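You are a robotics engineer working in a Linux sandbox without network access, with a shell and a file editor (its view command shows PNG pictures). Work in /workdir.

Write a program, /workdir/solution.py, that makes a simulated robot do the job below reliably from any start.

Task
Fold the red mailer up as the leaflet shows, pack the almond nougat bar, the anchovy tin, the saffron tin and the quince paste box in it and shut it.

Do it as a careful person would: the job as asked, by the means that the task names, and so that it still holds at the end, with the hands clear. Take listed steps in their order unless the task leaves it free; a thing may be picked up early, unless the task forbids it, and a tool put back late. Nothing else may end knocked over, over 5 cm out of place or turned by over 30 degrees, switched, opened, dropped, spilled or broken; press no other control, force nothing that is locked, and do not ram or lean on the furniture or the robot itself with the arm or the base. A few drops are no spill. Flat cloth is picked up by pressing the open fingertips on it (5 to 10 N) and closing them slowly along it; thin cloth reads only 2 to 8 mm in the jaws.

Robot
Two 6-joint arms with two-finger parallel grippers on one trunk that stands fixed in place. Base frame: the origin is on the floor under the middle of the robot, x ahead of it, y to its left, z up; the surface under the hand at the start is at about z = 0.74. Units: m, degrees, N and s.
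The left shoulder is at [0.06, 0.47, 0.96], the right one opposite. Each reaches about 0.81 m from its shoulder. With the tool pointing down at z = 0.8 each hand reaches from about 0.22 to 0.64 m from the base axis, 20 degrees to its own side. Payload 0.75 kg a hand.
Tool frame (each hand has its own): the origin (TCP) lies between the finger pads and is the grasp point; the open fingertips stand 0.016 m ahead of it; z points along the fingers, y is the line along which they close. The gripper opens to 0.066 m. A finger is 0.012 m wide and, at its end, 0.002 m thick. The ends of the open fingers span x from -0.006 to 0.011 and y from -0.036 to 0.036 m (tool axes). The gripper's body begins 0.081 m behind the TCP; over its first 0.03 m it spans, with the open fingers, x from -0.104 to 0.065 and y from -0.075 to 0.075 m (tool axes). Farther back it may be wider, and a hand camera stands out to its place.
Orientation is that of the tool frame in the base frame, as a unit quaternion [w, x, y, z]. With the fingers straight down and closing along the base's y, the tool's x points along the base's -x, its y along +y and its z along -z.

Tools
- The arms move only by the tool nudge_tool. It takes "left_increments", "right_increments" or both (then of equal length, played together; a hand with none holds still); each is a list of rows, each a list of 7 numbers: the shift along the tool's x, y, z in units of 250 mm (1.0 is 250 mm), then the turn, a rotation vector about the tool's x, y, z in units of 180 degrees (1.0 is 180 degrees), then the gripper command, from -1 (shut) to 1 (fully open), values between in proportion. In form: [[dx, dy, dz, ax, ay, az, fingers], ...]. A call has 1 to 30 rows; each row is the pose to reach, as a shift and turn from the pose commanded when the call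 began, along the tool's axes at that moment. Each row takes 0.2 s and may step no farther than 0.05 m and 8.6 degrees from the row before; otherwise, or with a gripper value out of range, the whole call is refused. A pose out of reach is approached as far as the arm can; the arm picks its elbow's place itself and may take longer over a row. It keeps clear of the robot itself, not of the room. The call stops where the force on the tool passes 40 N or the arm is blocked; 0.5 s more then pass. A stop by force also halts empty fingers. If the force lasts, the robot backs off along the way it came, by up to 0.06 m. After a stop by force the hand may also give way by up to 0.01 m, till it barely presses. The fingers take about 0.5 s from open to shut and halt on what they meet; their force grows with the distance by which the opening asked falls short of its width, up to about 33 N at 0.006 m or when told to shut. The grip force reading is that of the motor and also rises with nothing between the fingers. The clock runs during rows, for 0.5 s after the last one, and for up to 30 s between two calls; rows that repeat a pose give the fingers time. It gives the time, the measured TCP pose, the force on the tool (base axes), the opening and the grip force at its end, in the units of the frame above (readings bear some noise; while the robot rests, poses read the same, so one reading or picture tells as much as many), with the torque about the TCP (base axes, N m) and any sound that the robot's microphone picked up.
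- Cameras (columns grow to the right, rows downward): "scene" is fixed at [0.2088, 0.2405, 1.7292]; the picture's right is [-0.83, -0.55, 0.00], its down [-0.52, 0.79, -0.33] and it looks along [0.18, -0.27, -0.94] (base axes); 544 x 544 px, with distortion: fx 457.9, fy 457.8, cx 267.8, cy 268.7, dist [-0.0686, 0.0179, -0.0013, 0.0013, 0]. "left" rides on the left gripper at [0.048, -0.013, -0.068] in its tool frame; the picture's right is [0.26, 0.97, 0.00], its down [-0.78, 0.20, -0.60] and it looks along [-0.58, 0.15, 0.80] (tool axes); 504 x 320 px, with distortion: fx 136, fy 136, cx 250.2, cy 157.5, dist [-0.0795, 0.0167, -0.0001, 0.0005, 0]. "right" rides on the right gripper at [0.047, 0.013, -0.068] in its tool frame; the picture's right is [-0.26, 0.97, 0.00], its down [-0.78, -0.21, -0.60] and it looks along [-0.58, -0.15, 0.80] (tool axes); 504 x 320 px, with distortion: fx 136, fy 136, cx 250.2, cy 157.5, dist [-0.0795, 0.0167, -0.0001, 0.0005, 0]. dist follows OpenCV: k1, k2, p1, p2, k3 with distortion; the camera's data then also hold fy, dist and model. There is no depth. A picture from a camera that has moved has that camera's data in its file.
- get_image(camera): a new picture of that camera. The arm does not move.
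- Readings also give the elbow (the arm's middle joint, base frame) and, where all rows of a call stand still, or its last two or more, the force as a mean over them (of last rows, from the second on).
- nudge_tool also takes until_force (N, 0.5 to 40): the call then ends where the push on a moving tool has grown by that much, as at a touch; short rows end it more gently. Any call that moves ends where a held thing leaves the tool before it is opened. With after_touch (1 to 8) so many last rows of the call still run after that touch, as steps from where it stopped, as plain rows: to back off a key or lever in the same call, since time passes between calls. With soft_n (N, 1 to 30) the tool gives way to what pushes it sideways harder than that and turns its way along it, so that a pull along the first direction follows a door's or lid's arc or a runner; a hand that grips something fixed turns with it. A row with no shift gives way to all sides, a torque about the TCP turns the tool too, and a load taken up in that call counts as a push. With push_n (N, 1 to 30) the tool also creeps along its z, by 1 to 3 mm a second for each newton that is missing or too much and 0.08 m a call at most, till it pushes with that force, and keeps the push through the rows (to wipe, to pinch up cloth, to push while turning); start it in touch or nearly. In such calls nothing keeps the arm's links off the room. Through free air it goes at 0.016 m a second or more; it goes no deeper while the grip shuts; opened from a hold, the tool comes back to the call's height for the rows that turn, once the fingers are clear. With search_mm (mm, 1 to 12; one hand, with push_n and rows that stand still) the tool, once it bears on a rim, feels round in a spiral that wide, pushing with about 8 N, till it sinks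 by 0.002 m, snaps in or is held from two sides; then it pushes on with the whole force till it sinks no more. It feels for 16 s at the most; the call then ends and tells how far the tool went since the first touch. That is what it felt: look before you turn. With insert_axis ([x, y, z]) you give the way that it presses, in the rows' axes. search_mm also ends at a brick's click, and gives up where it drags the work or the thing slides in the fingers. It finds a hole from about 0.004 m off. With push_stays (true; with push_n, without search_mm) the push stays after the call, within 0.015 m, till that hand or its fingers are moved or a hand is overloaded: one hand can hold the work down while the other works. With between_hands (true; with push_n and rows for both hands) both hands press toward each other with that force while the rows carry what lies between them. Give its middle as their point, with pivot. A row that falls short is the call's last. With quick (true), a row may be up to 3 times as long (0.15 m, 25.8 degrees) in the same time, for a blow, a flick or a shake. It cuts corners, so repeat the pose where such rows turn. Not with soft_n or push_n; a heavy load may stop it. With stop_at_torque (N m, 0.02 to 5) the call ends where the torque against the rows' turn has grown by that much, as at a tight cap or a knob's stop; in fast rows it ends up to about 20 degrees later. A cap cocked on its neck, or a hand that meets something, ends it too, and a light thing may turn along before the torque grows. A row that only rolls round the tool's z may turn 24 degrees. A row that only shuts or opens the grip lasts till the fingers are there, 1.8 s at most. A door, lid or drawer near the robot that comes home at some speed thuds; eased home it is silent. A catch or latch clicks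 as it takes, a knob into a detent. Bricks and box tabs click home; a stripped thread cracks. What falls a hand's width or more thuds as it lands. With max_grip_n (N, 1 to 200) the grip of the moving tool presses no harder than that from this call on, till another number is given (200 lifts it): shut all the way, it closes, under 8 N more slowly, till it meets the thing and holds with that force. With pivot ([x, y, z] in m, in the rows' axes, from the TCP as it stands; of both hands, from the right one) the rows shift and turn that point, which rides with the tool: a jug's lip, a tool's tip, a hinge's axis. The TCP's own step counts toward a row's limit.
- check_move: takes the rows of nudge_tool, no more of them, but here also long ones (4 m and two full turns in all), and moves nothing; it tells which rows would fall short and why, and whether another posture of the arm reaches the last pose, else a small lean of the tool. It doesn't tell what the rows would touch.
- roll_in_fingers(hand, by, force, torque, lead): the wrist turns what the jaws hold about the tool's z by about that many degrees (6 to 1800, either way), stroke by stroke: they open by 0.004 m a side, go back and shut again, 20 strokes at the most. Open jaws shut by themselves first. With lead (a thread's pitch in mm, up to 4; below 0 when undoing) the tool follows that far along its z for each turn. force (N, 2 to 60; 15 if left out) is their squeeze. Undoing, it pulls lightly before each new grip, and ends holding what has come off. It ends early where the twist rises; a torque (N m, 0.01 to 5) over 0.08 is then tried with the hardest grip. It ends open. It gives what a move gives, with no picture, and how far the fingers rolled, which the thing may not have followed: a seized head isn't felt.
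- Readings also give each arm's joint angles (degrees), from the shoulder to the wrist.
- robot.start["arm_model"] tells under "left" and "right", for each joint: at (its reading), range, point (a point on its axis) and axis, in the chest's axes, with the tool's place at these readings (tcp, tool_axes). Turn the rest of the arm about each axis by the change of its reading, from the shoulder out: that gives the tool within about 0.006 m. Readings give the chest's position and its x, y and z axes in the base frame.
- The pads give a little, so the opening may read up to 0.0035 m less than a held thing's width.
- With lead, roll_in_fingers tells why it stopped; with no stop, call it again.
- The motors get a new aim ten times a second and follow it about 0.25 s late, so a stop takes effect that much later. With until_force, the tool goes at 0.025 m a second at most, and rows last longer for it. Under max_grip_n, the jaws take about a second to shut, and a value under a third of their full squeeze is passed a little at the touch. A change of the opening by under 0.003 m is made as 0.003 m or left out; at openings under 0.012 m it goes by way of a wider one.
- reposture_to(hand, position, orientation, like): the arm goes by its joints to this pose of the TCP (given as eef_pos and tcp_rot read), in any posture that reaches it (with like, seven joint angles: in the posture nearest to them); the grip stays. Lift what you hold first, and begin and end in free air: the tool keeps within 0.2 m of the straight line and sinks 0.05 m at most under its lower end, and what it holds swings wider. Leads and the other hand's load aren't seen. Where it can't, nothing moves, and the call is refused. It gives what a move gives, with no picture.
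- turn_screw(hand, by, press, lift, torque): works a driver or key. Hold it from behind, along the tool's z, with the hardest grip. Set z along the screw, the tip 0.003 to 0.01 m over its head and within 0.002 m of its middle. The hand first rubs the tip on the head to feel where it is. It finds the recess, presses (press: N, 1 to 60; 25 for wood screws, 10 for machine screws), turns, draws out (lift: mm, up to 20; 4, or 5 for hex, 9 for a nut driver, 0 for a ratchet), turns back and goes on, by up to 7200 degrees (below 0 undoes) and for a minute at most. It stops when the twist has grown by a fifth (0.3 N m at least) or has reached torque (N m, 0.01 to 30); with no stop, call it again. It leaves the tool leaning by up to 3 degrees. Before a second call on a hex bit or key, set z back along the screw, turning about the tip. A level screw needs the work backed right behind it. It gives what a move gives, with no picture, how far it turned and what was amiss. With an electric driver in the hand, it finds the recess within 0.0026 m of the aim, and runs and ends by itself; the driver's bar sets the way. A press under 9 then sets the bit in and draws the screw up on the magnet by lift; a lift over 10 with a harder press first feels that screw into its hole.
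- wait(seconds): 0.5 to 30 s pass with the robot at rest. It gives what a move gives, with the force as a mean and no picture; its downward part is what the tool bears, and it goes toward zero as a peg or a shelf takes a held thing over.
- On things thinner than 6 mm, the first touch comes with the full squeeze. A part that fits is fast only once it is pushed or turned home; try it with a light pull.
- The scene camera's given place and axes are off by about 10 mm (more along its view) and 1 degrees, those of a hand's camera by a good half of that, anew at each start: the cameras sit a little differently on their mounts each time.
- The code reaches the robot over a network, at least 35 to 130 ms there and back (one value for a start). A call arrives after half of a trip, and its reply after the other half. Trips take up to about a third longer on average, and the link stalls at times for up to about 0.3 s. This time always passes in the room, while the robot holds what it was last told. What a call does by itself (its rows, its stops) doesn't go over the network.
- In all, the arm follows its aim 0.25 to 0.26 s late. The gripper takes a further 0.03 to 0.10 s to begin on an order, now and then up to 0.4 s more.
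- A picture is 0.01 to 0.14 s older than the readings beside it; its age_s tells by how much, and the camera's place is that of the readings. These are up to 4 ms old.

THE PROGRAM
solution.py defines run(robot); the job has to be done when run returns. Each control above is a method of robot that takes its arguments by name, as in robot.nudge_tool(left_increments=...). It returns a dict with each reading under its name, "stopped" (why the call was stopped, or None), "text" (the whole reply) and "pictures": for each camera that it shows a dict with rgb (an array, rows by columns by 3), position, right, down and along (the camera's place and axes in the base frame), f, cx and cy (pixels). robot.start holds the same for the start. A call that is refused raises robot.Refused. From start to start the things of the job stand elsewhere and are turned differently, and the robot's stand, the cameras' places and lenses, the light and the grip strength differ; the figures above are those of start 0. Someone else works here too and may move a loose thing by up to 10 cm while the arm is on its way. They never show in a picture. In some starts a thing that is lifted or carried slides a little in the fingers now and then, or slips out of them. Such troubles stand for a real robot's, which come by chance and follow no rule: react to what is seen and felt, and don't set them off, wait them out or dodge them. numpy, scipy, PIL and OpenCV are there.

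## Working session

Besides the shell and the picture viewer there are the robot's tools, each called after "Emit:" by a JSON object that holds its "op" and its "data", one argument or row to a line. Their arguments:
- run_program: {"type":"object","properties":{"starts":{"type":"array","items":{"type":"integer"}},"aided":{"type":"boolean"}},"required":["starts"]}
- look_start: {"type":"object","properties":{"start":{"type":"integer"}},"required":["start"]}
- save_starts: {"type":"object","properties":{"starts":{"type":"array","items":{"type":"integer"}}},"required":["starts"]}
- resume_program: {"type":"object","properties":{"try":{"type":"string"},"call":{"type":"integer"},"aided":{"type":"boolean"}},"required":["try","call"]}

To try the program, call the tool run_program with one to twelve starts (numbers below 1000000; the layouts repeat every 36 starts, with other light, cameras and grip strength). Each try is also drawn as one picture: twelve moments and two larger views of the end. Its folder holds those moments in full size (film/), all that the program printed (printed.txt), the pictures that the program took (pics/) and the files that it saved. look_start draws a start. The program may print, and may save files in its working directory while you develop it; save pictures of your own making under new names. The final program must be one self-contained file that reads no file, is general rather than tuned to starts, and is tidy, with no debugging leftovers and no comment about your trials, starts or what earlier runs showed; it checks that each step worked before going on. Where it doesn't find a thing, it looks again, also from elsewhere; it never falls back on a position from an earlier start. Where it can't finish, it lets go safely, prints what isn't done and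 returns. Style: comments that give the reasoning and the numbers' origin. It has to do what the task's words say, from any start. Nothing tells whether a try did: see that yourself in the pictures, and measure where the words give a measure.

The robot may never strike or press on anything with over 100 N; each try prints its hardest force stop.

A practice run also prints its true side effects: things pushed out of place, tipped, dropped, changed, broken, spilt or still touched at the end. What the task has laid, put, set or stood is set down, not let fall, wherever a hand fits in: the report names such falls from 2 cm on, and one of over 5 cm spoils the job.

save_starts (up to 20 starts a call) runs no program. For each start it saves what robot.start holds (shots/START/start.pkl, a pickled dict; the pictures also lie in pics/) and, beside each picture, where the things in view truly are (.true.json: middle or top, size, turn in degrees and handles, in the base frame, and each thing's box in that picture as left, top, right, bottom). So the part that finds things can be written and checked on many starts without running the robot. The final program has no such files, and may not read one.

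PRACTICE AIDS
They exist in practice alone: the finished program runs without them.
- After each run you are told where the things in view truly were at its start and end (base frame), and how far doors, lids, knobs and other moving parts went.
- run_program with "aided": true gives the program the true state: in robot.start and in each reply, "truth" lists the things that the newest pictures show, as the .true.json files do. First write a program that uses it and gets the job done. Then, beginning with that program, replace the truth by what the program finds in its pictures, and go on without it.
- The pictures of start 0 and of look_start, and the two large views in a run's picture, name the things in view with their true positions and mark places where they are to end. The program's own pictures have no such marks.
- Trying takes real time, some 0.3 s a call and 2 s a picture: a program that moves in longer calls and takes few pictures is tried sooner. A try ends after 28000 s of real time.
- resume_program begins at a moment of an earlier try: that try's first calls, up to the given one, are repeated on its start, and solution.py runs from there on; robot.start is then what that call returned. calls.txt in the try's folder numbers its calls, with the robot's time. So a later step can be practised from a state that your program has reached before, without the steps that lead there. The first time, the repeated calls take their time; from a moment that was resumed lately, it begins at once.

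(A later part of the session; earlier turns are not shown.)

```bash
cd /workdir; wc -l p/*.py; cat p/70_fold.py
```

```text
     8 p/00_head.py
    69 p/10_math.py
   140 p/20_arm.py
   135 p/30_move.py
   158 p/40_mailer.py
   216 p/50_view.py
   127 p/55_items.py
   178 p/60_watch.py
   482 p/70_fold.py
   345 p/80_pack.py
   207 p/90_job.py
  2065 total


# ---------------------------------------------------------------- folding
# The board's creases keep about 0.6 of a bend beyond 12 degrees, so a panel that is to stay
# square has to be bent nearly double.

OPEN = 0.066
SIDES = {"left": 1, "right": -1}
WALLS = {"back": 1, "front": -1}
RIM_HEIGHT = 60.6   # mm: top of a finished side wall
HOME = 90, 80, 99.5     # the angles of its three creases


def pad(side, opening=OPEN):
    """The end of one finger's pad, in tool axes."""
    return TIP + Y * side * opening / 2


def jaws(opening):
    """The gripper command for an opening (m)."""
    return float(np.clip(2 * opening / OPEN - 1, -1, 1))


class Folder(Watcher):
    """The single moves that fold the mailer. Each ends with a look at what it has done."""

    def __init__(self, robot):
        super().__init__(robot)
        self.holding = None     # the place at which the right hand presses the mailer down
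        self.locked = set()     # the sides whose tabs are home
        self.rolling = None     # the side that is being locked
        self.clicked = set()    # the sides whose tabs were heard to click

    def at(self, place, R, point, fingers=None):
        """Way point that puts the tool's `point` at `place` (mm), with both place and R in mailer axes."""
        R = self.mailer.axes @ R
        return self.mailer.point(*place) - R @ point, R, fingers

    def felt(self, arm, point):
        """Where the tool's `point` is, in mailer axes (mm)."""
        p, R = self.where(arm)
        return self.mailer.axes.T @ (p + R @ point - self.mailer.point(0, 0, 0)) / MM

    def check_clamp(self, panel):
        """Jaws shut on the board read 1.8 mm, empty ones 0."""
        if not 0.0007 < self.reply["left_grip_width"] < 0.005:
            raise Failed(f"the {panel} isn't between the fingers")

    def survey(self, folds=None, moved=0.005):
        """Look at the mailer from the left, without turning the wrist over; again if it is found elsewhere."""
        arm, flipped = self.left, self.left.aim[4] < 0
        for again in range(3):
            before = self.mailer.place.copy()
            middle = self.mailer.point(0, 0, 0).clip(vec(0.36, -0.1, 0), vec(0.44, 0.3, 1)) + Z * 0.02 * again
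            # From right beside it the lid would be seen edge on. A second try is judged from elsewhere.
            front = (0.0, -0.035)[(self.tries + again) % 2] * np.sign(cosd(before[2]))
            if flipped:
                p, R = middle + vec(front, 0.22, 0.15), tool_frame(vec(0.05, -1, -0.3), -X)
            else:
                p, R = middle + vec(front, 0.18, 0.16), tool_frame(vec(0.1, -0.5, -1), X)
            self.travel({arm: (p, R, 1)}, flipped)
            self.look([arm, None], folds, moved, anywhere=True)
            if self.agreement > 0.5 and np.linalg.norm((self.mailer.place - before)[:2]) < 0.03:
                return
            self.let_up()
            moved = 0.015
        if self.agreement < 0.4:
            raise Failed("the mailer wasn't found")

    def check(self, spreads, moved=0.005):
        """See what a move has done, starting from what it was meant to do."""
        self.mailer.folds.update(self.outcomes[0])
        self.survey(spreads, moved)

    def press(self, arm, p, R, force):
        """Bring the fingertips down on what lies at this pose, and press with this force."""
        self.go(arm, [(p + Z * 0.012, R, None)], hold=0)
        pushes = [(*arm.pressing(p, R, push), None) for push in (force * Z / 2, force)]
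        self.go(arm, [(p + Z * 0.001, R, None), *pushes], step=0.004)

    def hold_down(self):
        """Press the right fingertips on the flap or rim next to them, so that the mailer can't slide or turn."""
        if self.holding is not None and np.abs((self.mailer.place - self.holding) / vec(0.012, 0.012, 6)).max() < 1:
            return
        self.let_up()
        arm, side = self.right, "right" if cosd(self.mailer.place[2]) > 0 else "left"
        s = SIDES[side]
        out = self.mailer.axes @ Y * s
        if side in self.locked:
            # The hand keeps away from the lid, and its wide side is turned outward to leave room for
            # the other hand. The rim is right over the floor's edge, so the push is a little inward.
            spot, roll, least, opening, force = vec(-26, s * 96, RIM_HEIGHT), -1, 25, 0.052, -24 * Z - 4 * out
        else:
            spot, roll, least, opening, force = vec(0, s * 185, CARD / MM), 1, 5, OPEN, -14 * Z
        for tilt in range(least, 56, 5):
            hand = tool_frame(-Y * s * sind(tilt) - Z * cosd(tilt), X * s * roll)
            pose = lambda: self.at(spot, hand, TIP + X * 0.003 * roll)[:2]
            if all(arm.within_reach(pose()[0] + Z * height, pose()[1]) for height in (-0.015, 0.05)):
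                break
        p, R = pose()
        self.travel({arm: (p + Z * 0.08 + out * 0.03, R, jaws(opening))})
        self.go(arm, [(p + Z * 0.035 + out * 0.01, R, None)], hold=0)
        self.look([arm, None], moved=0.003)
        self.holding = self.mailer.place.copy()
        self.press(arm, *pose(), force)

    def let_up(self):
        if self.holding is not None:
            arm, self.holding = self.right, None
            p, R = self.where(arm)
            self.go(arm, [(p + Z * 0.008, R, None)], step=0.006, hold=0)
            self.go(arm, [(p + Z * 0.07 - R[:, 2] * 0.06, R, None)], hold=0)
            self.park(arm)

    def drag(self, *places):
        """Slide the mailer through these places: by its front wall, or, while that lies flat,
        with the open fingertips pressed on its floor."""
        arm, wall, turn = self.left, self.mailer.folds["front"] > 60, places[-1][2] - self.mailer.place[2]
        s = np.sign(cosd(self.mailer.place[2]))
        self.let_up()

        def pose(place):
            # Where the mailer is too far off, the hand takes it nearer to the arm's side and slants.
            mailer = Mailer(*place)
            if wall:
                spot, R = (-60, 22 * s * slant, 36), about(X, -17 * s * slant) @ tool_frame(-Z + X * 0.03, X * roll)
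            else:
                spot, R = (25 - 22 * slant, 0, CARD / MM), about(Y, -15 * slant) @ tool_frame(-Z, Y * roll)
            return mailer.point(*spot) - mailer.axes @ R @ TIP, mailer.axes @ R

        # Of the two ways to hold the hand, take the one that keeps the wrist's roll in its range.
        for slant, roll in ((slant, roll) for slant in range(3) for roll in (1, -1)):
            if all(arm.within_reach(*pose(place)) for place in (self.mailer.place, *places)):
                p, R = pose(self.mailer.place)
                if abs(arm.posture(p, R)[5] + np.radians(turn) / 2) < np.pi / 2 and arm.within_reach(p + Z * 0.11, R):
                    break
        else:
            raise Failed("the mailer is out of reach")
        back = X * (0.002 if wall else 0.01)
        over = lambda: vec(*pose(self.mailer.place)[0][:2], TABLE + 0.146) - self.mailer.axes @ back
        self.travel({arm: (over() + vec(0, 0.24, 0.04), R, 0.2 if wall else 1)})
        self.go(arm, [(over(), None, None)])
        self.look([arm])
        p, R = pose(self.mailer.place)
        path = []
        for start, end in zip((self.mailer.place, *places), places):
            count = 4 + int(max(np.linalg.norm((end - start)[:2]) / 0.012, abs(end[2] - start[2]) / 4.5))
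            path += [pose(start + (end - start) * part) for part in np.sin(np.linspace(0, np.pi / 2, count)) ** 2]
        self.go(arm, [(p + Z * 0.05, R, None)], hold=0)
        if wall:
            self.go(arm, [(p, R, None), (p, R, -0.3), (p, R, -0.7), (p, R, -1)], hold=2)
            self.check_clamp("front wall")
            self.go(arm, [(*step, None) for step in path], hold=2)
        else:
            self.press(arm, p, R, -Z * 8)
            self.go(arm, [(*arm.pressing(*step, -Z * 8), None) for step in path], hold=2)
        self.mailer.place = places[-1].copy()
        p, R = self.where(arm)
        self.go(arm, [(p, R, -0.7), (p, R, -0.3)] if wall else [(p + Z * 0.008, R, None)], step=0.006, hold=1)
        self.go(arm, [(p + Z * 0.05, R, None), (over(), R, None), (over() + vec(0, 0.2, 0.03), R, None)], hold=0)
        self.survey(moved=0.015)

    def peel(self, edge, inward, radius, force=5):
        """Lift a flat flap by 60 degrees: push a fingertip against its cut edge, and carry that up by friction."""
        arm, R, point = self.left, tool_frame(inward * sind(18) - Z * cosd(18), -inward), pad(1)
        at = lambda ahead, z: self.at(edge + inward * ahead + Z * z, R, point, 1)
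        height = lambda: self.felt(arm, point)[2]
        self.travel({arm: at(-50, 140)})
        self.go(arm, [at(-15, 50)])
        self.look([arm])
        # The edge is only 2.6 mm high, so the table is felt for first, and then met again lightly:
        # a fingertip that presses on it sticks.
        self.go(arm, [at(-5, 14)], hold=0)
        self.go(arm, [at(-4, 6), at(-4, -0.8)], step=0.005)
        table = height()
        self.go(arm, [at(-4, 10)], hold=0)
        self.go(arm, [at(-4, table + 2.5)], step=0.004)
        low = 2 * table + 2.9 - height()
        self.go(arm, [at(-4, low)], step=0.002)
        # Pushing with the waist joint alone leaves the height as it is.
        way = unit(np.cross(Z, at(0, 0)[0] - arm.shoulder))
        way *= np.sign(way @ self.mailer.axes @ inward)
        pushing = lambda ahead, z, push: (*arm.pressing(*at(ahead, z)[:2], push, point), 1)
        for _ in range(3):
            self.go(arm, [pushing(-4, low, way * (force + 1))], step=0.003)
            if (self.felt(arm, point) - edge) @ inward > -1.2:
                break
            low += 0.4
        arc = [pushing(radius * (1 - cosd(a)), table + radius * sind(a), force * (way * cosd(a) - Z * sind(a) / 2))
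               for a in range(4, 61, 4)]
        self.go(arm, arc, step=0.003, hold=0)
        return R

    def lift_ear(self, wall):
        """Bend a flat wall's left ear up, so that the fingers can get under it."""
        arm, ear, x = self.left, f"left {wall} ear", WALLS[wall] * 80
        R = self.peel(vec(x, 149.7, 0), -Y, 55)
        self.go(arm, [self.at(vec(x, 158, 60), R, pad(1)), self.at(vec(x, 165, 75), R, pad(1))], step=0.015)
        self.mailer.folds[ear] = 25
        self.expect({ear: 2})
        self.look([arm], {ear: 15})

    def fold_wall(self, wall, place):
        """Clamp a wall's raised left ear and turn the wall over, while the table bears the floor.

        Once the wall stands, the mailer is carried along to `place`."""
        arm, ear, k = self.left, f"left {wall} ear", WALLS[wall]
        start, grip = self.mailer.place.copy(), tool_frame(-Y * cosd(20) - X * k * sind(20), -Z * k)
        first = self.mailer.folds[wall] if self.mailer.folds[wall] > 10 else 0

        def holding(angle, fingers=-1.0, carried=1.0):
            # The ear's own crease is bent so that the gripper's body stays off the table.
            bend = np.interp(angle, (0, 30, 60, 90, 120, 135, 157), (52, 48, 30, 5, -3, -18, -33))
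            mailer = self.mailer.copy(**{wall: angle, ear: bend})
            mailer.place = start + (place - start) * carried
            p, R = mailer.on_panel(ear, (k * 92, 112, -1.3 * (fingers > -1)), grip)
            return p - R @ pad(k, OPEN * (1 + fingers) / 2) + Z * 0.003 * sind(angle) ** 2, R, fingers

        p, R, _ = holding(first, 0.3, 0)
        out = self.mailer.axes @ Y
        under = 0.005 * (R[:, 1] * k if first else -Z)
        here = arm.pose(arm.aim)[0]
        self.go(arm, [(here + out * 0.05 + Z * (0.1 if here[2] < TABLE + 0.12 else 0), None, None)], hold=0)
        self.travel({arm: (p + out * 0.09 + Z * 0.13, holding(max(first, 15), 0.3, 0)[1], 0.3)}, flipped=True)
        self.go(arm, [(p + out * 0.055 + under, R, None)], hold=0)
        self.go(arm, [(p + out * 0.02 + under, R, None), (p, R, None)], step=0.012, hold=0)
        self.go(arm, [holding(first, fingers, 0) for fingers in (0, -0.3, -0.6, -0.9, -1)], hold=2)
        self.check_clamp(ear)
        self.let_up()
        self.expect({wall: 86, ear: 3}, *({wall: angle, ear: 20} for angle in (60, 35, 5)))
        angles = np.linspace(first, 120, 13)[1:]
        self.go(arm, [holding(a, carried=np.clip((i - 3) / 5, 0, 1)) for i, a in enumerate(angles)], hold=0)
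        self.mailer.place = place.copy()
        # The crease ends at 148 degrees, and the soft arm needs 9 more to get it there.
        self.go(arm, [holding(135), holding(157)])
        self.reply = self.robot.wait(seconds=25)    # a crease that is held goes on setting
        self.go(arm, [holding(a) for a in (135, 120, 100, 90)], hold=0)
        p, R, _ = holding(85)
        self.go(arm, [(p, R, -0.8), (p, R, -0.4), (p - R[:, 2] * 0.05 + Z * 0.02, R, None)], step=0.015, hold=0)
        self.check({wall: 8, ear: 10, f"right {wall} ear": 8}, 0.015)

    def crease(self, panel):
        """Fold an ear or a wing from the side: sweep it round with one fingertip, then pinch it to its wall.

        The fingertip starts low and far from the crease, or it would push the wall over instead."""
        arm, (wall, (_, y), (_, s), _) = self.left, PANELS[panel]
        k = WALLS.get(wall, 1)
        # Where on the blank the fingertips are (mm) and how far the hand dips, at the sweep's start
        # and end: as low as the table and the other panels leave room for.
        heights, dips, radius = {"back": ((87, 98), (27, 20), 42), "front": ((81, 87), (32, 28), 42),
                                 "lid": ((152, 160), (15, 15), 34)}[wall]
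        # A wall is left a little beyond upright; the lid stays as it is.
        rest, give = (87, 1) if wall in WALLS else (self.mailer.folds[wall], 0)
        finger = -s * k     # with the gripper's wide side up, this one is nearer to the box's middle

        def at(out, inside, opening, force=np.zeros(3), lean=0.0):
            height, dip = (np.interp(-out, (-20, 10), ends) for ends in (heights, dips))
            grip = tool_frame(-Y * s * cosd(dip) - X * k * sind(dip), -Z * s * k)
            mailer = self.mailer.copy(**{wall: rest + give * lean})
            p, R = mailer.on_panel(wall, (k * height, y + s * out, inside), grip)
            point = pad(finger, opening * MM)
            return *arm.pressing(p - R @ point, R, R @ grip.T @ force, point), jaws(opening * MM)

        def around(angle, gap, force=0.0, lean=0.0):
            r = np.interp(angle, (80, 140), (radius, 24))
            out, inside = r * cosd(angle) + 2 * sind(angle), r * sind(angle) - 2 * cosd(angle)
            push = force * vec(0, -s * sind(angle), max(0, cosd(angle)))
            return at(out, inside, max(inside, radius * (angle < 91)) + gap, push, lean)

        # The finger's back is a wedge of 25 degrees, so it has to start that much behind the panel.
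        behind = min(self.mailer.folds[panel] - 35, 30)
        outside = at(75, radius * sind(behind) - 3, 20)
        p, R, _ = outside
        self.travel({arm: (p + Z * 0.06 - R[:, 2] * 0.03, R, jaws(0.02))}, flipped=True)
        self.expect(*({panel: angle} for angle in (92, 62, 35, 5)))
        self.go(arm, [outside, at(radius + 4, radius * sind(behind) - 3, 20)], step=0.02, hold=0)
        self.go(arm, [around(a, 12, 2.5 * np.clip(a / 60, 0, 1)) for a in np.linspace(behind + 10, 90, 9)], hold=0)
        # From here on the other finger backs the wall. A wing has to be left between 85 degrees, or it lands
        # on the rim, and 98, or it blocks the tuck flap. The right one bends farther under the same pinch.
        pinch = around(150, {"left wing": -7, "right wing": -5.5}.get(panel, -4), lean=6)
        self.go(arm, [around(a, 4, 3) for a in (100, 110, 120, 130, 140)] + [pinch], hold=3)
        self.reply = self.robot.wait(seconds=2)
        # It stays there while the jaws open, so that the wall is left as upright as its crease allows.
        self.go(arm, [around(a, 0, lean=8) for a in (140, 125, 110, 95)], step=0.015)
        self.go(arm, [at(0, radius, radius + 10), at(25, radius, radius + 10), at(75, radius, radius + 10)], step=0.015)
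        self.check({panel: 12, wall: 5 if give else 8})

    def at_flap(self, side, finger, y, z, tilt, opening=66, inside=0.0):
        """Way point for a side flap: the outer (1) or inner (-1) fingertip at y and z (mm), the fingers tilted inward.

        On the first side the gripper's motor faces the lid, so the hand leans away from that. `inside`
        the box it is nearer to the middle, to clear the front wall, and leans more; but far to the left
        that would straighten the wrist, so there it leans less once it is past the wing."""
        s, eased = SIDES[side], np.interp(self.mailer.place[1], (0.23, 0.3), (0, 6)) * np.interp(tilt, (15, 35), (1, 0))
        R = about(Y, -(10 + inside * (10 - eased)) * (s > 0)) @ tool_frame(-Y * s * sind(tilt) - Z * cosd(tilt), Y * s)
        return self.at(vec(-33 + 16 * inside, s * y, z), R, pad(finger, opening * MM), jaws(opening * MM))

    @staticmethod
    def flap(side, *values):
        """Values for the three creases of a side flap."""
        return {f"{side} {name}": value for name, value in zip(("outer", "rim", "inner"), values)}

    def lift_flap(self, side):
        """Bend the end of a flat side flap up, so that a finger can get under it."""
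        arm, s = self.left, SIDES[side]
        R = self.peel(vec(-31, s * 222.8, 0), -Y * s, 64)
        self.go(arm, [self.at(vec(-31, s * 203, 66), R, pad(1)), self.at(vec(-31, s * 235, 75), R, pad(1))], step=0.015)
        self.mailer.folds.update(self.flap(side, 2, 18, 5))
        self.expect(self.flap(side, 0, 1, 0))
        self.look([arm], self.flap(side, 6, 12, 6))

    @staticmethod
    def on_flap(outer, curl, depth, off=0.0):
        """y and z (mm) of the back of a flap's inner wall, `depth` in from its edge and `off` away from it.

        `curl` is the sum of the two creases along the rim. The first of them bends first, and
        gives some of that back once the tabs ride on the floor."""
        rim = np.interp(curl, (0, 90, 130, 157, 180), (0, 85, 98, 98, 65))
        chain = (58, outer), (6.7, outer + rim), (55.7 - depth, outer + curl), (1.3 + off, outer + curl - 90)
        return vec(98.3, 1.3) + sum(length * vec(cosd(a), sind(a)) for length, a in chain)

    def raise_flap(self, side):
        """Break in the flap's creases: stand its outer wall up, then curl it along its rim to clear the ears."""
        arm = self.left
        under = lambda *steps: [self.at_flap(side, 1, y, z, 50) for y, z in steps]
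        over = lambda *steps: [self.at_flap(side, -1, *step) for step in steps]
        # The fingertip works its way out toward the edge: the other way, friction would jam the flap.
        lifting = lambda *angles: under(*(self.on_flap(outer, 36 + outer / 10, 42 - outer / 7) for outer in angles))
        self.travel({arm: under((250, 75))[0]})
        self.expect(*(self.flap(side, *angles) for angles in ((21, 50, 2), (2, 50, 2), (45, 5, 0), (2, 10, 2))))
        self.go(arm, under((240, 30), (232, 7)), step=0.02, hold=0)
        self.go(arm, under((185, 7)) + lifting(*range(0, 91, 10)), step=0.012, hold=8)
        self.go(arm, lifting(75, 60, 45), step=0.02, hold=0)
        # As in a bending brake: one fingertip takes the outer wall down to the table, the other
        # finger is behind the inner wall, and the hand turns upright.
        self.go(arm, over((112, 85, 42, 66), (120, 62, 38, 50), (128, 43, 34, 32)), step=0.012, hold=0)
        self.go(arm, over((136, 30, 28, 22), (142, 18, 18, 16), (144, 9, 8, 12), (144, 4, 0, 12), (144, 3, -15, 12)),
                step=0.006, turn=5, hold=10)
        self.go(arm, over((143, 14, 0, 18), (136, 32, 8, 26), (122, 52, 8, 46), (106, 80, 8, 66), (106, 125, 8, 66),
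                          (140, 145, 8, 66)), step=0.016, hold=0)
        self.check(self.flap(side, 8, 8, 3))

    def roll_flap(self, side):
        """Push the curled flap over the ears, with the other finger behind its outer wall, and pinch its tabs home."""
        arm, folds = self.left, self.mailer.folds

        def at(outer, curl, depth, off=0.0, squeeze=0.0):
            # The hand turns upright as the inner wall comes down. The outer finger keeps well off
            # until it is lower than the rim; from then on its tip or its pad touches the outer wall.
            tilt = np.interp(outer + curl, (160, 178, 195, 210, 225, 238, 247, 270), (42, 32, 18, 5, -6, -12, -10, 0))
            y, z = self.on_flap(outer, curl, depth, off)
            by_tip = (1.3 - (y - 98.3) * sind(outer) + (z - 1.3) * cosd(outer)) / sind(outer + tilt)
            by_pad = (99.6 + 58 * cosd(outer) - y) * cosd(tilt) - (1.3 + 58 * sind(outer) - z) * sind(tilt)
            opening = max(by_tip, by_pad) + np.interp(outer + curl, (130, 150, 180), (66, 20, 1)) + 2 * off
            return self.at_flap(side, -1, y + squeeze / 2, z, tilt, np.clip(opening - squeeze, 0, 66), inside=1)

        outer, curl = folds[side + " outer"], folds[side + " rim"] + folds[side + " inner"]
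        p, R, _ = at(outer, curl, 16, 22)
        self.travel({arm: (p + Z * 0.07 + self.mailer.axes @ Y * SIDES[side] * 0.02, R, 1)})
        self.go(arm, [(p, R, 1)], hold=0)
        # A flap whose tabs aren't home springs back to about half of each bend.
        self.expect(*(self.flap(side, *angles) for angles in (HOME, (50, 50, 62), (45, 50, 10), (21, 50, 2))))
        self.rolling, self.heard = side, ""
        stages = ((28, 56, 16), (38, 58, 16), (50, 64, 16), (62, 75, 14), (74, 86, 12), (84, 94, 10),
                  (90, 105, 10), (90, 120, 12), (90, 135, 14))
        way = [at(a, max(b, curl + 5), depth) for a, b, depth in stages if a >= min(90, outer + 4)]
        self.go(arm, way, step=0.01, hold=0)
        for squeeze in (11, 14, 9, 14):
            # From here the tabs ride on the floor, and the wall has to rise by 4 mm. As the hand
            # turns back upright, the pad's friction helps with that.
            self.go(arm, [at(90, 148, 17), at(90, 157, 18), at(90, 165, 19), at(90, 173, 20), at(90, 180, 21),
                          at(90, 180, 21, squeeze=10)], step=0.004, turn=4, hold=5)
            # Squeezed hard, the wall can't sink into its slots. So the grip is eased to little more
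            # than the 7 N with which it springs open, and the fingers stroke it down.
            p, R = arm.pose(arm.aim)
            self.go(arm, [(p, R, -1)], hold=4, max_grip_n=squeeze)
            self.go(arm, [(p - Z * 0.014, R, None)], step=0.002, hold=3)
            self.go(arm, [(p - Z * 0.007, R, jaws(0.016)), (p, R, None)], step=0.004, hold=0, max_grip_n=200)
            if "click" in self.heard:
                break
        away = self.at_flap(side, 1, 220, 140, 15, 44, 1)
        self.go(arm, [(None, None, -0.2), (p - R[:, 2] * 0.07, R, 0.3), away], step=0.02)
        self.check(self.flap(side, 8, 10, 10))

    def note_locked(self):
        """A side is locked if it stands upright and its tabs have clicked; with no click, after two more pinches."""
        side, self.rolling = self.rolling, None
        if side and "click" in self.heard:
            self.clicked.add(side)
        if side and self.mailer.folds[side + " outer"] > 78 and (side in self.clicked or self.tries > 2):
            home = {**self.flap(side, *HOME), **{name: 90 for wall in WALLS for name in (wall, f"{side} {wall} ear")}}
            self.mailer.folds.update(home)
            self.fixed.update(home)
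            self.locked.add(side)

    def open_lid(self):
        """Clamp the tuck flap from its side and bend it in, while the lid is laid back out of the hands' way."""
        arm = self.left
        angles = lambda: vec(self.mailer.folds["lid"], self.mailer.folds["tuck"])

        def at(lid, tuck, fingers=-1.0, radius=22, y=20):
            p, R = self.mailer.copy(lid=lid, tuck=tuck).on_panel("tuck", (231.6 + radius, y, 0), tool_frame(-X, -Z))
            return p - R @ TIP, R, fingers

        self.travel({arm: at(*angles(), 0.3, 40, 220)})
        self.go(arm, [at(*angles(), 0.3, 40, 130)])
        self.look([arm], {"lid": 6, "tuck": 6})
        start = angles()
        closing = [at(*start, fingers) for fingers in (0.3, -0.1, -0.4, -0.7, -1)]
        self.go(arm, [at(*start, 0.3, 30, 90), *closing], step=0.02, hold=2)
        self.check_clamp("tuck flap")
        self.expect({"lid": -50, "tuck": 82}, {"lid": -25, "tuck": 45}, {"lid": 0, "tuck": 5})
        self.go(arm, [at(*start + (vec(-90, 138) - start) * part) for part in np.linspace(0.1, 1, 10)], step=0.015)
        self.reply = self.robot.wait(seconds=8)
        self.go(arm, [at(-75, 120), at(-60, 100), at(-47, 82), at(-47, 82, -0.6), at(-47, 82, -0.2),
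                      at(-47, 82, -0.2, 70), at(-47, 82, -0.2, 80, 150)], step=0.02, hold=0)
        self.check({"lid": 12, "tuck": 15})

    def at_lid(self, panel, flat, lid, tuck, tilt, opening, force=np.zeros(3), off=0):
        """Way point for the front fingertip on the tuck flap, or the rear one on the lid; or `off` mm from there."""
        # Far back the hand also leans to the left, for its reach.
        leaning = about(X, np.interp(lid, (-50, 20), (-28, 0)))
        R = self.mailer.axes @ leaning @ tool_frame(X * sind(tilt) - Z * cosd(tilt), X)
        p = self.mailer.copy(lid=lid, tuck=tuck).on_panel(panel, (flat, 10, -1.3 - off), R)[0]
        point = pad(-1 if panel == "tuck" else 1, opening * MM)
        return *self.left.pressing(p - R @ point, R, self.mailer.axes @ force, point), jaws(opening * MM)

    def tuck_in(self):
        """Bring the lid over with the front fingertip on the tuck flap, and steer that in behind the front wall.

        Halfway the other fingertip meets the lid, so that the two pushes all but cancel."""
        arm, lid, tuck = self.left, self.mailer.folds["lid"], self.mailer.folds["tuck"]

        def steer(lid, tuck, pushing=1, off=0):
            # The force that the two creases call for, at about 0.35 N m a radian each.
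            force = (X * np.interp(lid, (-45, 0, 40, 70), (-1.5, -0.5, 1.5, 2.5))
                     + Z * np.interp(lid, (-45, 0), (-2, -4.5)))
            tilt = np.interp(lid, (10, 42, 75), (0, -8, 25))
            return self.at_lid("tuck", 261.6, lid, tuck, tilt, 44, force * pushing, off)

        def onward(*steps):
            return [steer(*step) for step in steps if step[0] > lid + 10]

        if lid < 5:
            self.hold_down()
        p, R, fingers = steer(lid, tuck, 0, 12)
        self.travel({arm: (p + Z * 0.02 + Y * 0.16, R, fingers)})
        self.expect(*({"lid": angle, "tuck": 88} for angle in (90, 70, 45, 20, -5, -30)))
        self.go(arm, [(p + Z * 0.012 + Y * 0.05, R, None), (p, R, None)], step=0.025)
        self.go(arm, [steer(lid + 2, tuck + 6), steer(lid + 10, max(95, tuck + 8)),
                      *onward((-15, 100), (0, 102), (12, 102))], step=0.008)
        self.let_up()   # the right wing is about to pass the holding fingers
        # The flap's edge clears the front wall from 106 degrees on. If it is stiff it lands on the rim,
        # and the fingertip stays 76 mm up instead of 62. Then it is lifted and bent farther.
        for way, bend in ((onward((28, 102), (42, 106), (50, 109), (58, 111)), 112),
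                          ([steer(52, 112), steer(46, 118), steer(52, 122), steer(58, 124)], 122)):
            self.go(arm, way + [steer(angle, bend) for angle in (63, 68, 73)], step=0.008)
            if self.felt(arm, pad(-1, 0.044))[2] < 71:
                return
        raise Failed("the tuck flap doesn't go in")

    def shut_lid(self):
        """Press the lid home with the rear fingertip, and hold it there while its crease sets."""
        arm, lid = self.left, self.mailer.folds["lid"]

        def on_lid(angle, tilt, opening, force, off=0):
            return self.at_lid("lid", 184, angle, 0, tilt, opening, -Z * force, off)

        if lid < 76:
            self.tuck_in()
            way = [on_lid(74, 22, 54, 5), on_lid(76, 14, 66, 5), on_lid(83, 6, 66, 6)]
        else:
            self.travel({arm: on_lid(90, -3, 66, 0, 120)})
            self.go(arm, [on_lid(90, -3, 66, 0, 30)], hold=0)
            way = []
        self.expect(*({"lid": angle, "tuck": 88} for angle in (90, 70, 45, 20)))
        self.go(arm, way + [on_lid(90, -3, 66, 7)], step=0.004)
        self.go(arm, [on_lid(90, -3, 66, 14)], step=0.004)
        self.reply = self.robot.wait(seconds=10)
        self.go(arm, [on_lid(90, -3, 66, 0, 3), on_lid(90, -3, 66, 0, 25)], step=0.006, hold=0)
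        self.go(arm, [on_lid(90, -3, 66, 0, 120)], step=0.02, hold=0)
        self.check({"lid": 6, "tuck": 6}, 0.012)
```

```bash
cd /workdir; cat p/90_job.py; cat p/40_mailer.py
```

```text
# ---------------------------------------------------------------- the job

class Job(Packer):
    """Chooses the places and the order of the moves."""

    def __init__(self, robot):
        super().__init__(robot)
        self.creased = set()    # the wings and ears that were seen to stand square
        self.nearest = None     # the mailer's place for the lid's moves, once chosen

    def clear_of_tray(self, least, room):
        """The y, `least` or more, that leaves this much room to the tray."""
        return max(least, self.things["tray"].outline()[0][..., 1].max() + 0.012 + room)

    def working_place(self, side):
        """Where the mailer lies with that side toward the left hand: just far enough out for the wrist's
        range, because the hand comes near the leaflet at the far ear."""
        if side == "left":
            return vec(0.405, self.clear_of_tray(0.17, 0.235), -3)
        return vec(0.405, self.clear_of_tray(0.10, 0.14), -181)

    def lid_place(self):
        """As near to the right arm as the tray allows; the open lid has to stay clear of a hand over the items."""
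        if self.nearest is None:
            items = [thing for name, thing in self.things.items() if name != "tray"]
            for y in np.arange(0.055, 0.2, 0.005):
                mailer = Mailer(0.35, y, -5)
                wall = [mailer.point(x, -100, 0) for x in range(-60, 61, 20)]
                lid = [mailer.point(x, -87, 0) for x in range(60, 151, 30)]
                if (all(self.things["tray"].distance(point) > 0.014 for point in wall)
                        and all(np.linalg.norm(item.foot - point) > 0.1 for point in lid for item in items)):
                    break
            self.nearest = mailer.place
        return self.nearest

    def packing_place(self):
        """The lid's place, if the right hand reaches the floor there; else with room for an item beside the tray."""
        near = self.lid_place()
        return near if near[1] < 0.105 else vec(0.365, self.clear_of_tray(0.24, 0.265), -5)

    def bring_to(self, place, slack=(0.013, 0.03, 6)):
        """Drag the mailer to a place, unless it is near enough."""
        for _ in range(3):
            now = self.mailer.place
            if (np.abs(place - now) < slack).all():
                return
            # It is turned round where its flat flap clears the tray and the left wrist can follow.
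            least, room = (0.17, 0.235) if len(self.locked) < 2 else (0.15, 0.14)
            pivot = vec(0.41, self.clear_of_tray(least, room))
            turn = place[2] - now[2]
            if abs(turn) < 60:
                self.drag(place)
            elif now[0] > 0.445 or now[1] < 0.06:
                self.drag(vec(*pivot, now[2]))
            else:
                self.drag(vec(*pivot, now[2] + np.sign(turn) * 10), vec(*pivot, place[2]), place)

    def raise_wall(self, wall):
        y, ear = self.working_place("left")[1], f"left {wall} ear"
        # The front ear is only within the wrist's range with the mailer far out and turned to the right.
        places = {"back": vec(0.42, y, -17), "front": vec(0.398, y, -7)}
        x, now, yaw = self.mailer.place
        if wall == "front" and self.mailer.folds[wall] < 60:
            self.bring_to(places["back"], (0.016, 0.04, 5.5))
        elif not (0.275 < min(x, x + 0.185 * sind(yaw)) and x < 0.43 and now < 0.34 and abs(yaw) < 20):
            self.bring_to(vec(x.clip(0.3, 0.38), min(max(now, y), 0.3), 2), (0.016, 0.03, 5))
        self.hold_down()
        if self.mailer.folds[wall] < 10 and self.mailer.folds[ear] < 13:
            self.lift_ear(wall)
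        if self.mailer.folds[wall] >= 10 or self.mailer.folds[ear] >= 13:
            self.fold_wall(wall, places[wall])

    def fold_in(self, panel):
        side = panel.split()[0]
        if panel == "left wing":
            self.bring_to(self.lid_place(), (0.011, 0.012, 5))
        else:
            self.bring_to(self.working_place(side))
        self.hold_down()
        self.crease(panel)
        # A wing that stands at 84 degrees or less lands on the rim.
        if self.mailer.folds[panel] > max(83, 90 - 2 * self.tries):
            self.creased.add(panel)

    def lock_side(self, side):
        angles = lambda: vec(*(self.mailer.folds[name] for name in self.flap(side, 0, 0, 0)))
        lifted = lambda: angles() @ (2, 1, 1) >= 7      # about the height of the flap's edge in mm
        curled = lambda: angles() @ (0, 1, 1) >= 36
        self.bring_to(self.working_place(side), (0.03, 0.04, 10))
        self.hold_down()
        if not lifted():
            self.lift_flap(side)
        if lifted() and not curled():
            self.raise_flap(side)
        if curled():
            self.roll_flap(side)

    def fold_tuck_flap(self):
        self.bring_to(self.lid_place(), (0.016, 0.03, 8))
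        self.hold_down()
        self.open_lid()

    def pack_in(self, name):
        self.bring_to(self.packing_place(), (0.016, 0.016, 8))
        self.pack(name)

    def close_up(self):
        if self.mailer.folds["lid"] < 5:    # farther over, the tuck flap hangs where the fingers take the front wall
            self.bring_to(self.lid_place(), (0.02, 0.03, 8))
        self.shut_lid()

    def steps(self):
        """The steps in their order: what each is, whether it is done, and the move that does it."""
        folds, full = self.mailer.folds, len(self.packed) == len(STACK)
        yield "finding the tray", "tray" in self.things, lambda: self.look_over_table("tray")
        for wall in WALLS:
            yield f"raising the {wall} wall", folds[wall] > 75, lambda: self.raise_wall(wall)
        for side in SIDES:
            for ear in (f"{side} {wall} ear" for wall in WALLS):
                # Once the flap stands, it covers the ears and pushes them the rest of the way.
                yield f"folding the {ear} in", folds[ear] > 78 or folds[side + " outer"] > 30, lambda: self.fold_in(ear)
            yield f"locking the {side} side", side in self.locked, lambda: self.lock_side(side)
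        for wing in ("right wing", "left wing"):
            yield f"folding the {wing} in", wing in self.creased, lambda: self.fold_in(wing)
        yield "folding the tuck flap in", full or folds["lid"] < -38 and folds["tuck"] > 65, self.fold_tuck_flap
        for name in self.stack:
            yield f"packing the {name}", name in self.packed - set(self.things), lambda: self.pack_in(name)
        # A shut lid is seen at 90 to 96 degrees. One that is seen a little short of that is pressed twice more.
        yield "shutting the lid", folds["lid"] > (90 if self.tries < 3 else 86), self.close_up

    def withdraw(self, arm):
        """Let go; draw the hand back along its fingers, up, and out to its side, in front of the lid."""
        p, R = self.where(arm)
        arm.aim, arm.way = arm.joints(self.reply), np.zeros(6)
        if p[2] > TABLE + 0.24 or not self.mailer:
            return
        # Among the items there is little room to open; a springy flap needs a lot, or it would be carried along.
        fingers = jaws(max(self.reply[arm.name + "_grip_width"] + 0.006, 0.02))
        wide = fingers if self.mailer.folds["tuck"] > 30 else 1
        for back in (0.06, 0.03, 0):
            away = p - R[:, 2] * back + Z * 0.02
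            high = vec(*away[:2], max(away[2], TABLE + 0.14))
            if all(arm.reach(point, R, arm.aim) is not None for point in (away, high)):
                break
        self.go(arm, [(p + Z * 0.002, R, fingers)] * 3, max_grip_n=200)
        self.go(arm, [((2 * p + away) / 3, R, (fingers + wide) / 2), (away, R, wide), (high, R, None)], step=0.012)
        out = self.mailer.axes @ Y * np.sign(cosd(self.mailer.place[2])) * SIDES[arm.name]
        ahead, across = (high - self.mailer.point(0, 0, 0)) @ np.column_stack([self.mailer.axes @ X, out])
        before = high - self.mailer.axes @ X * max(0, ahead) * (across < -0.1)
        aside = before + out * max(0, 0.18 - across)
        if arm.reach(aside, R, arm.aim) is not None:
            self.go(arm, [(before, R, None), (aside, R, None)], step=0.025, hold=0)

    def clear_hands(self):
        """Set down what is held, and take both hands away from the work."""
        press_again = lambda: self.go(self.right, [(None, None, None)])    # a stop has ended the right hand's push
        for move in (lambda: self.carrying and self.put_back(), lambda: self.holding is None or press_again(),
                     lambda: self.withdraw(self.left), lambda: self.withdraw(self.right),
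                     lambda: self.park(self.right)):
            self.attempt("clearing the hands", move)
        self.carrying = self.holding = None

    def attempt(self, what, move):
        try:
            move()
            return True
        except (Failed, self.robot.Refused) as why:
            print(f"{what}: {why}")
            return False

    def recover(self):
        """After a failed move: free both hands and take stock of the mailer."""
        self.clear_hands()
        self.survey({name: 8 for name in self.mailer.folds}, 0.015)

    def work(self):
        """Do the first undone step, over and over. Returns what is left undone."""
        tried = []
        while step := next((step for step in self.steps() if not step[1]), None):
            what, _, move = step
            tried.append(what)
            self.tries = tried.count(what)
            # A lid that stays ajar has something under it, and is not to be forced.
            if self.tries > (4 if move == self.close_up else 9):
                break
            if not self.attempt(what, move):
                if not any(self.attempt("finding the mailer", self.recover) for _ in range(3)):
                    break
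            self.note_locked()
        return [what for what, done, _ in self.steps() if not done]

    def finish(self):
        self.clear_hands()
        self.attempt("clearing the hands", lambda: self.park(self.left))


def run(robot):
    job = Job(robot)
    try:
        job.settle_in()
        undone = job.work()
    except (Failed, robot.Refused) as why:
        undone = [f"everything, because {why}"]
    job.finish()
    print("Not done: " + "; ".join(undone) if undone else "The mailer is folded, packed and shut.")


# ---------------------------------------------------------------- the mailer's shape
# Mailer axes: origin under the middle of its floor, x toward the lid, y left, z up.
# Outlines and creases are in mm, measured on the flat blank.

def mirrored(half):
    return half + [(x, -y) for x, y in half[::-1]]


def blank():
    """name: (parent, a point of the crease, direction from the crease into the panel, outline)"""
    panels = {
        "floor": (None, (0, 0), (1, 0), mirrored([(-59, 94.9), (-59, 98.3), (59, 98.3), (59, 94.9)])),
        "front": ("floor", (-59, 0), (-1, 0), mirrored([(-106.5, 3), (-109, 7.5), (-113, 10), (-116.2, 10.5),
                                                        (-116.2, 94.9), (-59, 94.9)])),
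        "back": ("floor", (59, 0), (1, 0), mirrored([(59, 94.9), (116.2, 94.9), (117, 87.1)])),
        "lid": ("back", (117, 0), (1, 0), mirrored([(117, 87.1), (231, 87.1), (231.6, 81.7)])),
        "tuck": ("lid", (231.6, 0), (1, 0), mirrored([(231.6, 81.7), (265, 81.7), (272, 80.3), (277.5, 76.5),
                                                      (281.4, 70.6), (282.8, 63.7)])),
    }
    ear = [(61, 94.9), (61, 146), (65, 149.7), (97.8, 149.7), (111, 126), (114, 94.9)]
    wing = [(119, 87.1), (124.5, 102.5), (135.3, 115.7), (150.5, 127), (167.4, 135.8), (207, 135.8), (223, 87.1)]
    for side, s in (("left", 1), ("right", -1)):
        for name, parent, crease, outline in (
                ("front ear", "front", 94.9, [(-x, y) for x, y in ear]),
                ("back ear", "back", 94.9, ear),
                ("wing", "lid", 87.1, wing),
                ("outer", "floor", 98.3, [(-59, 98.3), (-59, 156.3), (59, 156.3), (59, 98.3)]),
                ("rim", side + " outer", 156.3, [(-55.5, 156.3), (-55.3, 163), (55.3, 163), (55.5, 156.3)]),
                ("inner", side + " rim", 163, [(-55.3, 163), (-53.6, 218.7), (53.6, 218.7), (55.3, 163)])):
            panels[f"{side} {name}"] = parent, (0, s * crease), (0, s), [(x, s * y) for x, y in outline]
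    return panels


PANELS = blank()
NAMES = list(PANELS)
GRID, GRID_ORIGIN = 0.25, vec(-125, -230)   # mm: cell and corner of the map of the blank


def panel_map():
    """Which panel (its number + 1) lies at each cell of the flat blank."""
    cells = np.zeros((1680, 1840), np.uint8)
    fill = lambda outline, value: cv2.fillPoly(
        cells, [np.round((np.array(outline) - GRID_ORIGIN)[:, ::-1] / GRID * 16).astype(np.int32)], value, shift=4)
    for i, name in enumerate(NAMES):
        fill(PANELS[name][3], i + 1)
    for sx in (1, -1):
        for sy in (1, -1):      # the slots that the tabs click into
            fill([(sx * x, sy * y) for x, y in ((18.5, 88.9), (18.5, 93.7), (43, 93.7), (43, 88.9))], 0)
    return cells


PANEL_MAP = panel_map()


def panel_at(flat):
    cell = np.round((flat[..., :2] / MM - GRID_ORIGIN) / GRID).clip(0, vec(*PANEL_MAP.shape) - 1).astype(int)
    return PANEL_MAP[cell[..., 0], cell[..., 1]].astype(int) - 1


def edge_samples():
    """Points every 4 mm along the panels' outlines, their directions, and their panels."""
    points, directions, owners = [], [], []
    for i, name in enumerate(NAMES):
        outline = np.array([(x, y, 0) for x, y in PANELS[name][3]]) * MM
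        for a, b in zip(outline, np.roll(outline, -1, 0)):
            count = int(np.linalg.norm(b - a) / (4 * MM))
            for part in (np.arange(count) + 0.5) / max(count, 1):
                point = a + (b - a) * part
                beside = panel_at(point + np.outer([1, -1], np.cross(unit(b - a), Z)) * 0.6 * MM)
                if beside.max() == i or beside.min() < 0:   # a crease is sampled once only
                    points.append(point)
                    directions.append(unit(b - a))
                    owners.append(i)
    return np.array(points), np.array(directions), np.array(owners)


EDGE_POINTS, EDGE_DIRECTIONS, EDGE_OWNERS = edge_samples()
CORNERS = np.array([(x, y, 0) for name in NAMES for x, y in PANELS[name][3]]) * MM
CORNER_OWNERS = np.array([i for i, name in enumerate(NAMES) for _ in PANELS[name][3]])
CORNER_STARTS = np.flatnonzero(np.diff(CORNER_OWNERS, prepend=-1))


def carries(crease, panel):
    return panel is not None and (panel == crease or carries(crease, PANELS[panel][0]))


CARRIES = np.array([[carries(crease, panel) for crease in NAMES] for panel in NAMES])


def lit(up):
    """How light a face is whose normal has this upward part: light comes from above."""
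    return np.clip(1.2 * up, 0, 1)


class Mailer:
    """Where the mailer lies and how far each crease is folded (degrees, 0 is flat)."""

    def __init__(self, x, y, yaw):
        self.place = vec(x, y, yaw)
        self.folds = dict.fromkeys(NAMES[1:], 0.0)

    def copy(self, **folds):
        other = Mailer(*self.place)
        other.folds = {**self.folds, **folds}
        return other

    @property
    def axes(self):
        return about(Z, self.place[2])

    def point(self, x, y, z):
        """Base-frame position of a point given in mailer axes (mm)."""
        return vec(*self.place[:2], TABLE) + self.axes @ vec(x, y, z) * MM

    def frames(self):
        """For each panel: rotation and shift from the flat blank to the base frame, and its crease."""
        out = {"floor": (self.axes, self.point(0, 0, CARD / MM / 2), self.point(0, 0, 0), Z)}
        for name in NAMES[1:]:
            parent, on, into, _ = PANELS[name]
            R, t = out[parent][:2]
            on, axis = vec(*on, 0) * MM, vec(into[1], -into[0], 0)
            turned = R @ rotation(axis * np.radians(self.folds[name]))
            out[name] = turned, t + R @ on - turned @ on, t + R @ on, R @ axis
        return [np.array(part) for part in zip(*out.values())]

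    def corners(self):
        turns, shifts = self.frames()[:2]
        return np.einsum("nij,nj->ni", turns[CORNER_OWNERS], CORNERS) + shifts[CORNER_OWNERS]

    def on_panel(self, name, flat, R):
        """Base-frame position and orientation of a pose given on the flat blank (mm)."""
        turn, shift = (part[NAMES.index(name)] for part in self.frames()[:2])
        return turn @ vec(*flat) * MM + shift, turn @ R

    def touches(self, points, margin=0.004):
        """Whether any of the points is this near to a panel."""
        for i, (R, t) in enumerate(zip(*self.frames()[:2])):
            flat = (points - t) @ R
            if (panel_at(flat[np.abs(flat[:, 2]) < margin]) == i).any():
                return True
        return False

    def cast(self, eye, rays):
        """What rays meet: 1 for a red face, 0 for a brown cut edge or nothing; how light it is; and how far off."""
        red, light, depth = np.zeros(rays.shape[:-1]), np.ones(rays.shape[:-1]), np.full(rays.shape[:-1], np.inf)
        for i, (R, t) in enumerate(zip(*self.frames()[:2])):
            start, along = (eye - t) @ R, rays @ R
            slope = np.where(np.abs(along[..., 2]) < 1e-6, 1e-6, along[..., 2])
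            fars = [(level * np.sign(start[2]) * CARD / 2 - start[2]) / slope for level in (-1, 0, 1)]
            panels = [panel_at(start + along * far[..., None]) for far in fars]
            # A ray that misses the near face but enters the board has met a crease or a cut edge.
            for far, panel, slack in zip(fars, panels, (0, 0, 0.5 * MM)):
                hit = (panel == i) & (far > 0) & (far < depth + slack)
                red[hit], depth[hit] = panels[2][hit] >= 0, far[hit]
                light[hit] = np.where(red[hit], lit(R[2, 2] * np.sign(start[2])), 1)
        return red, light, depth
```

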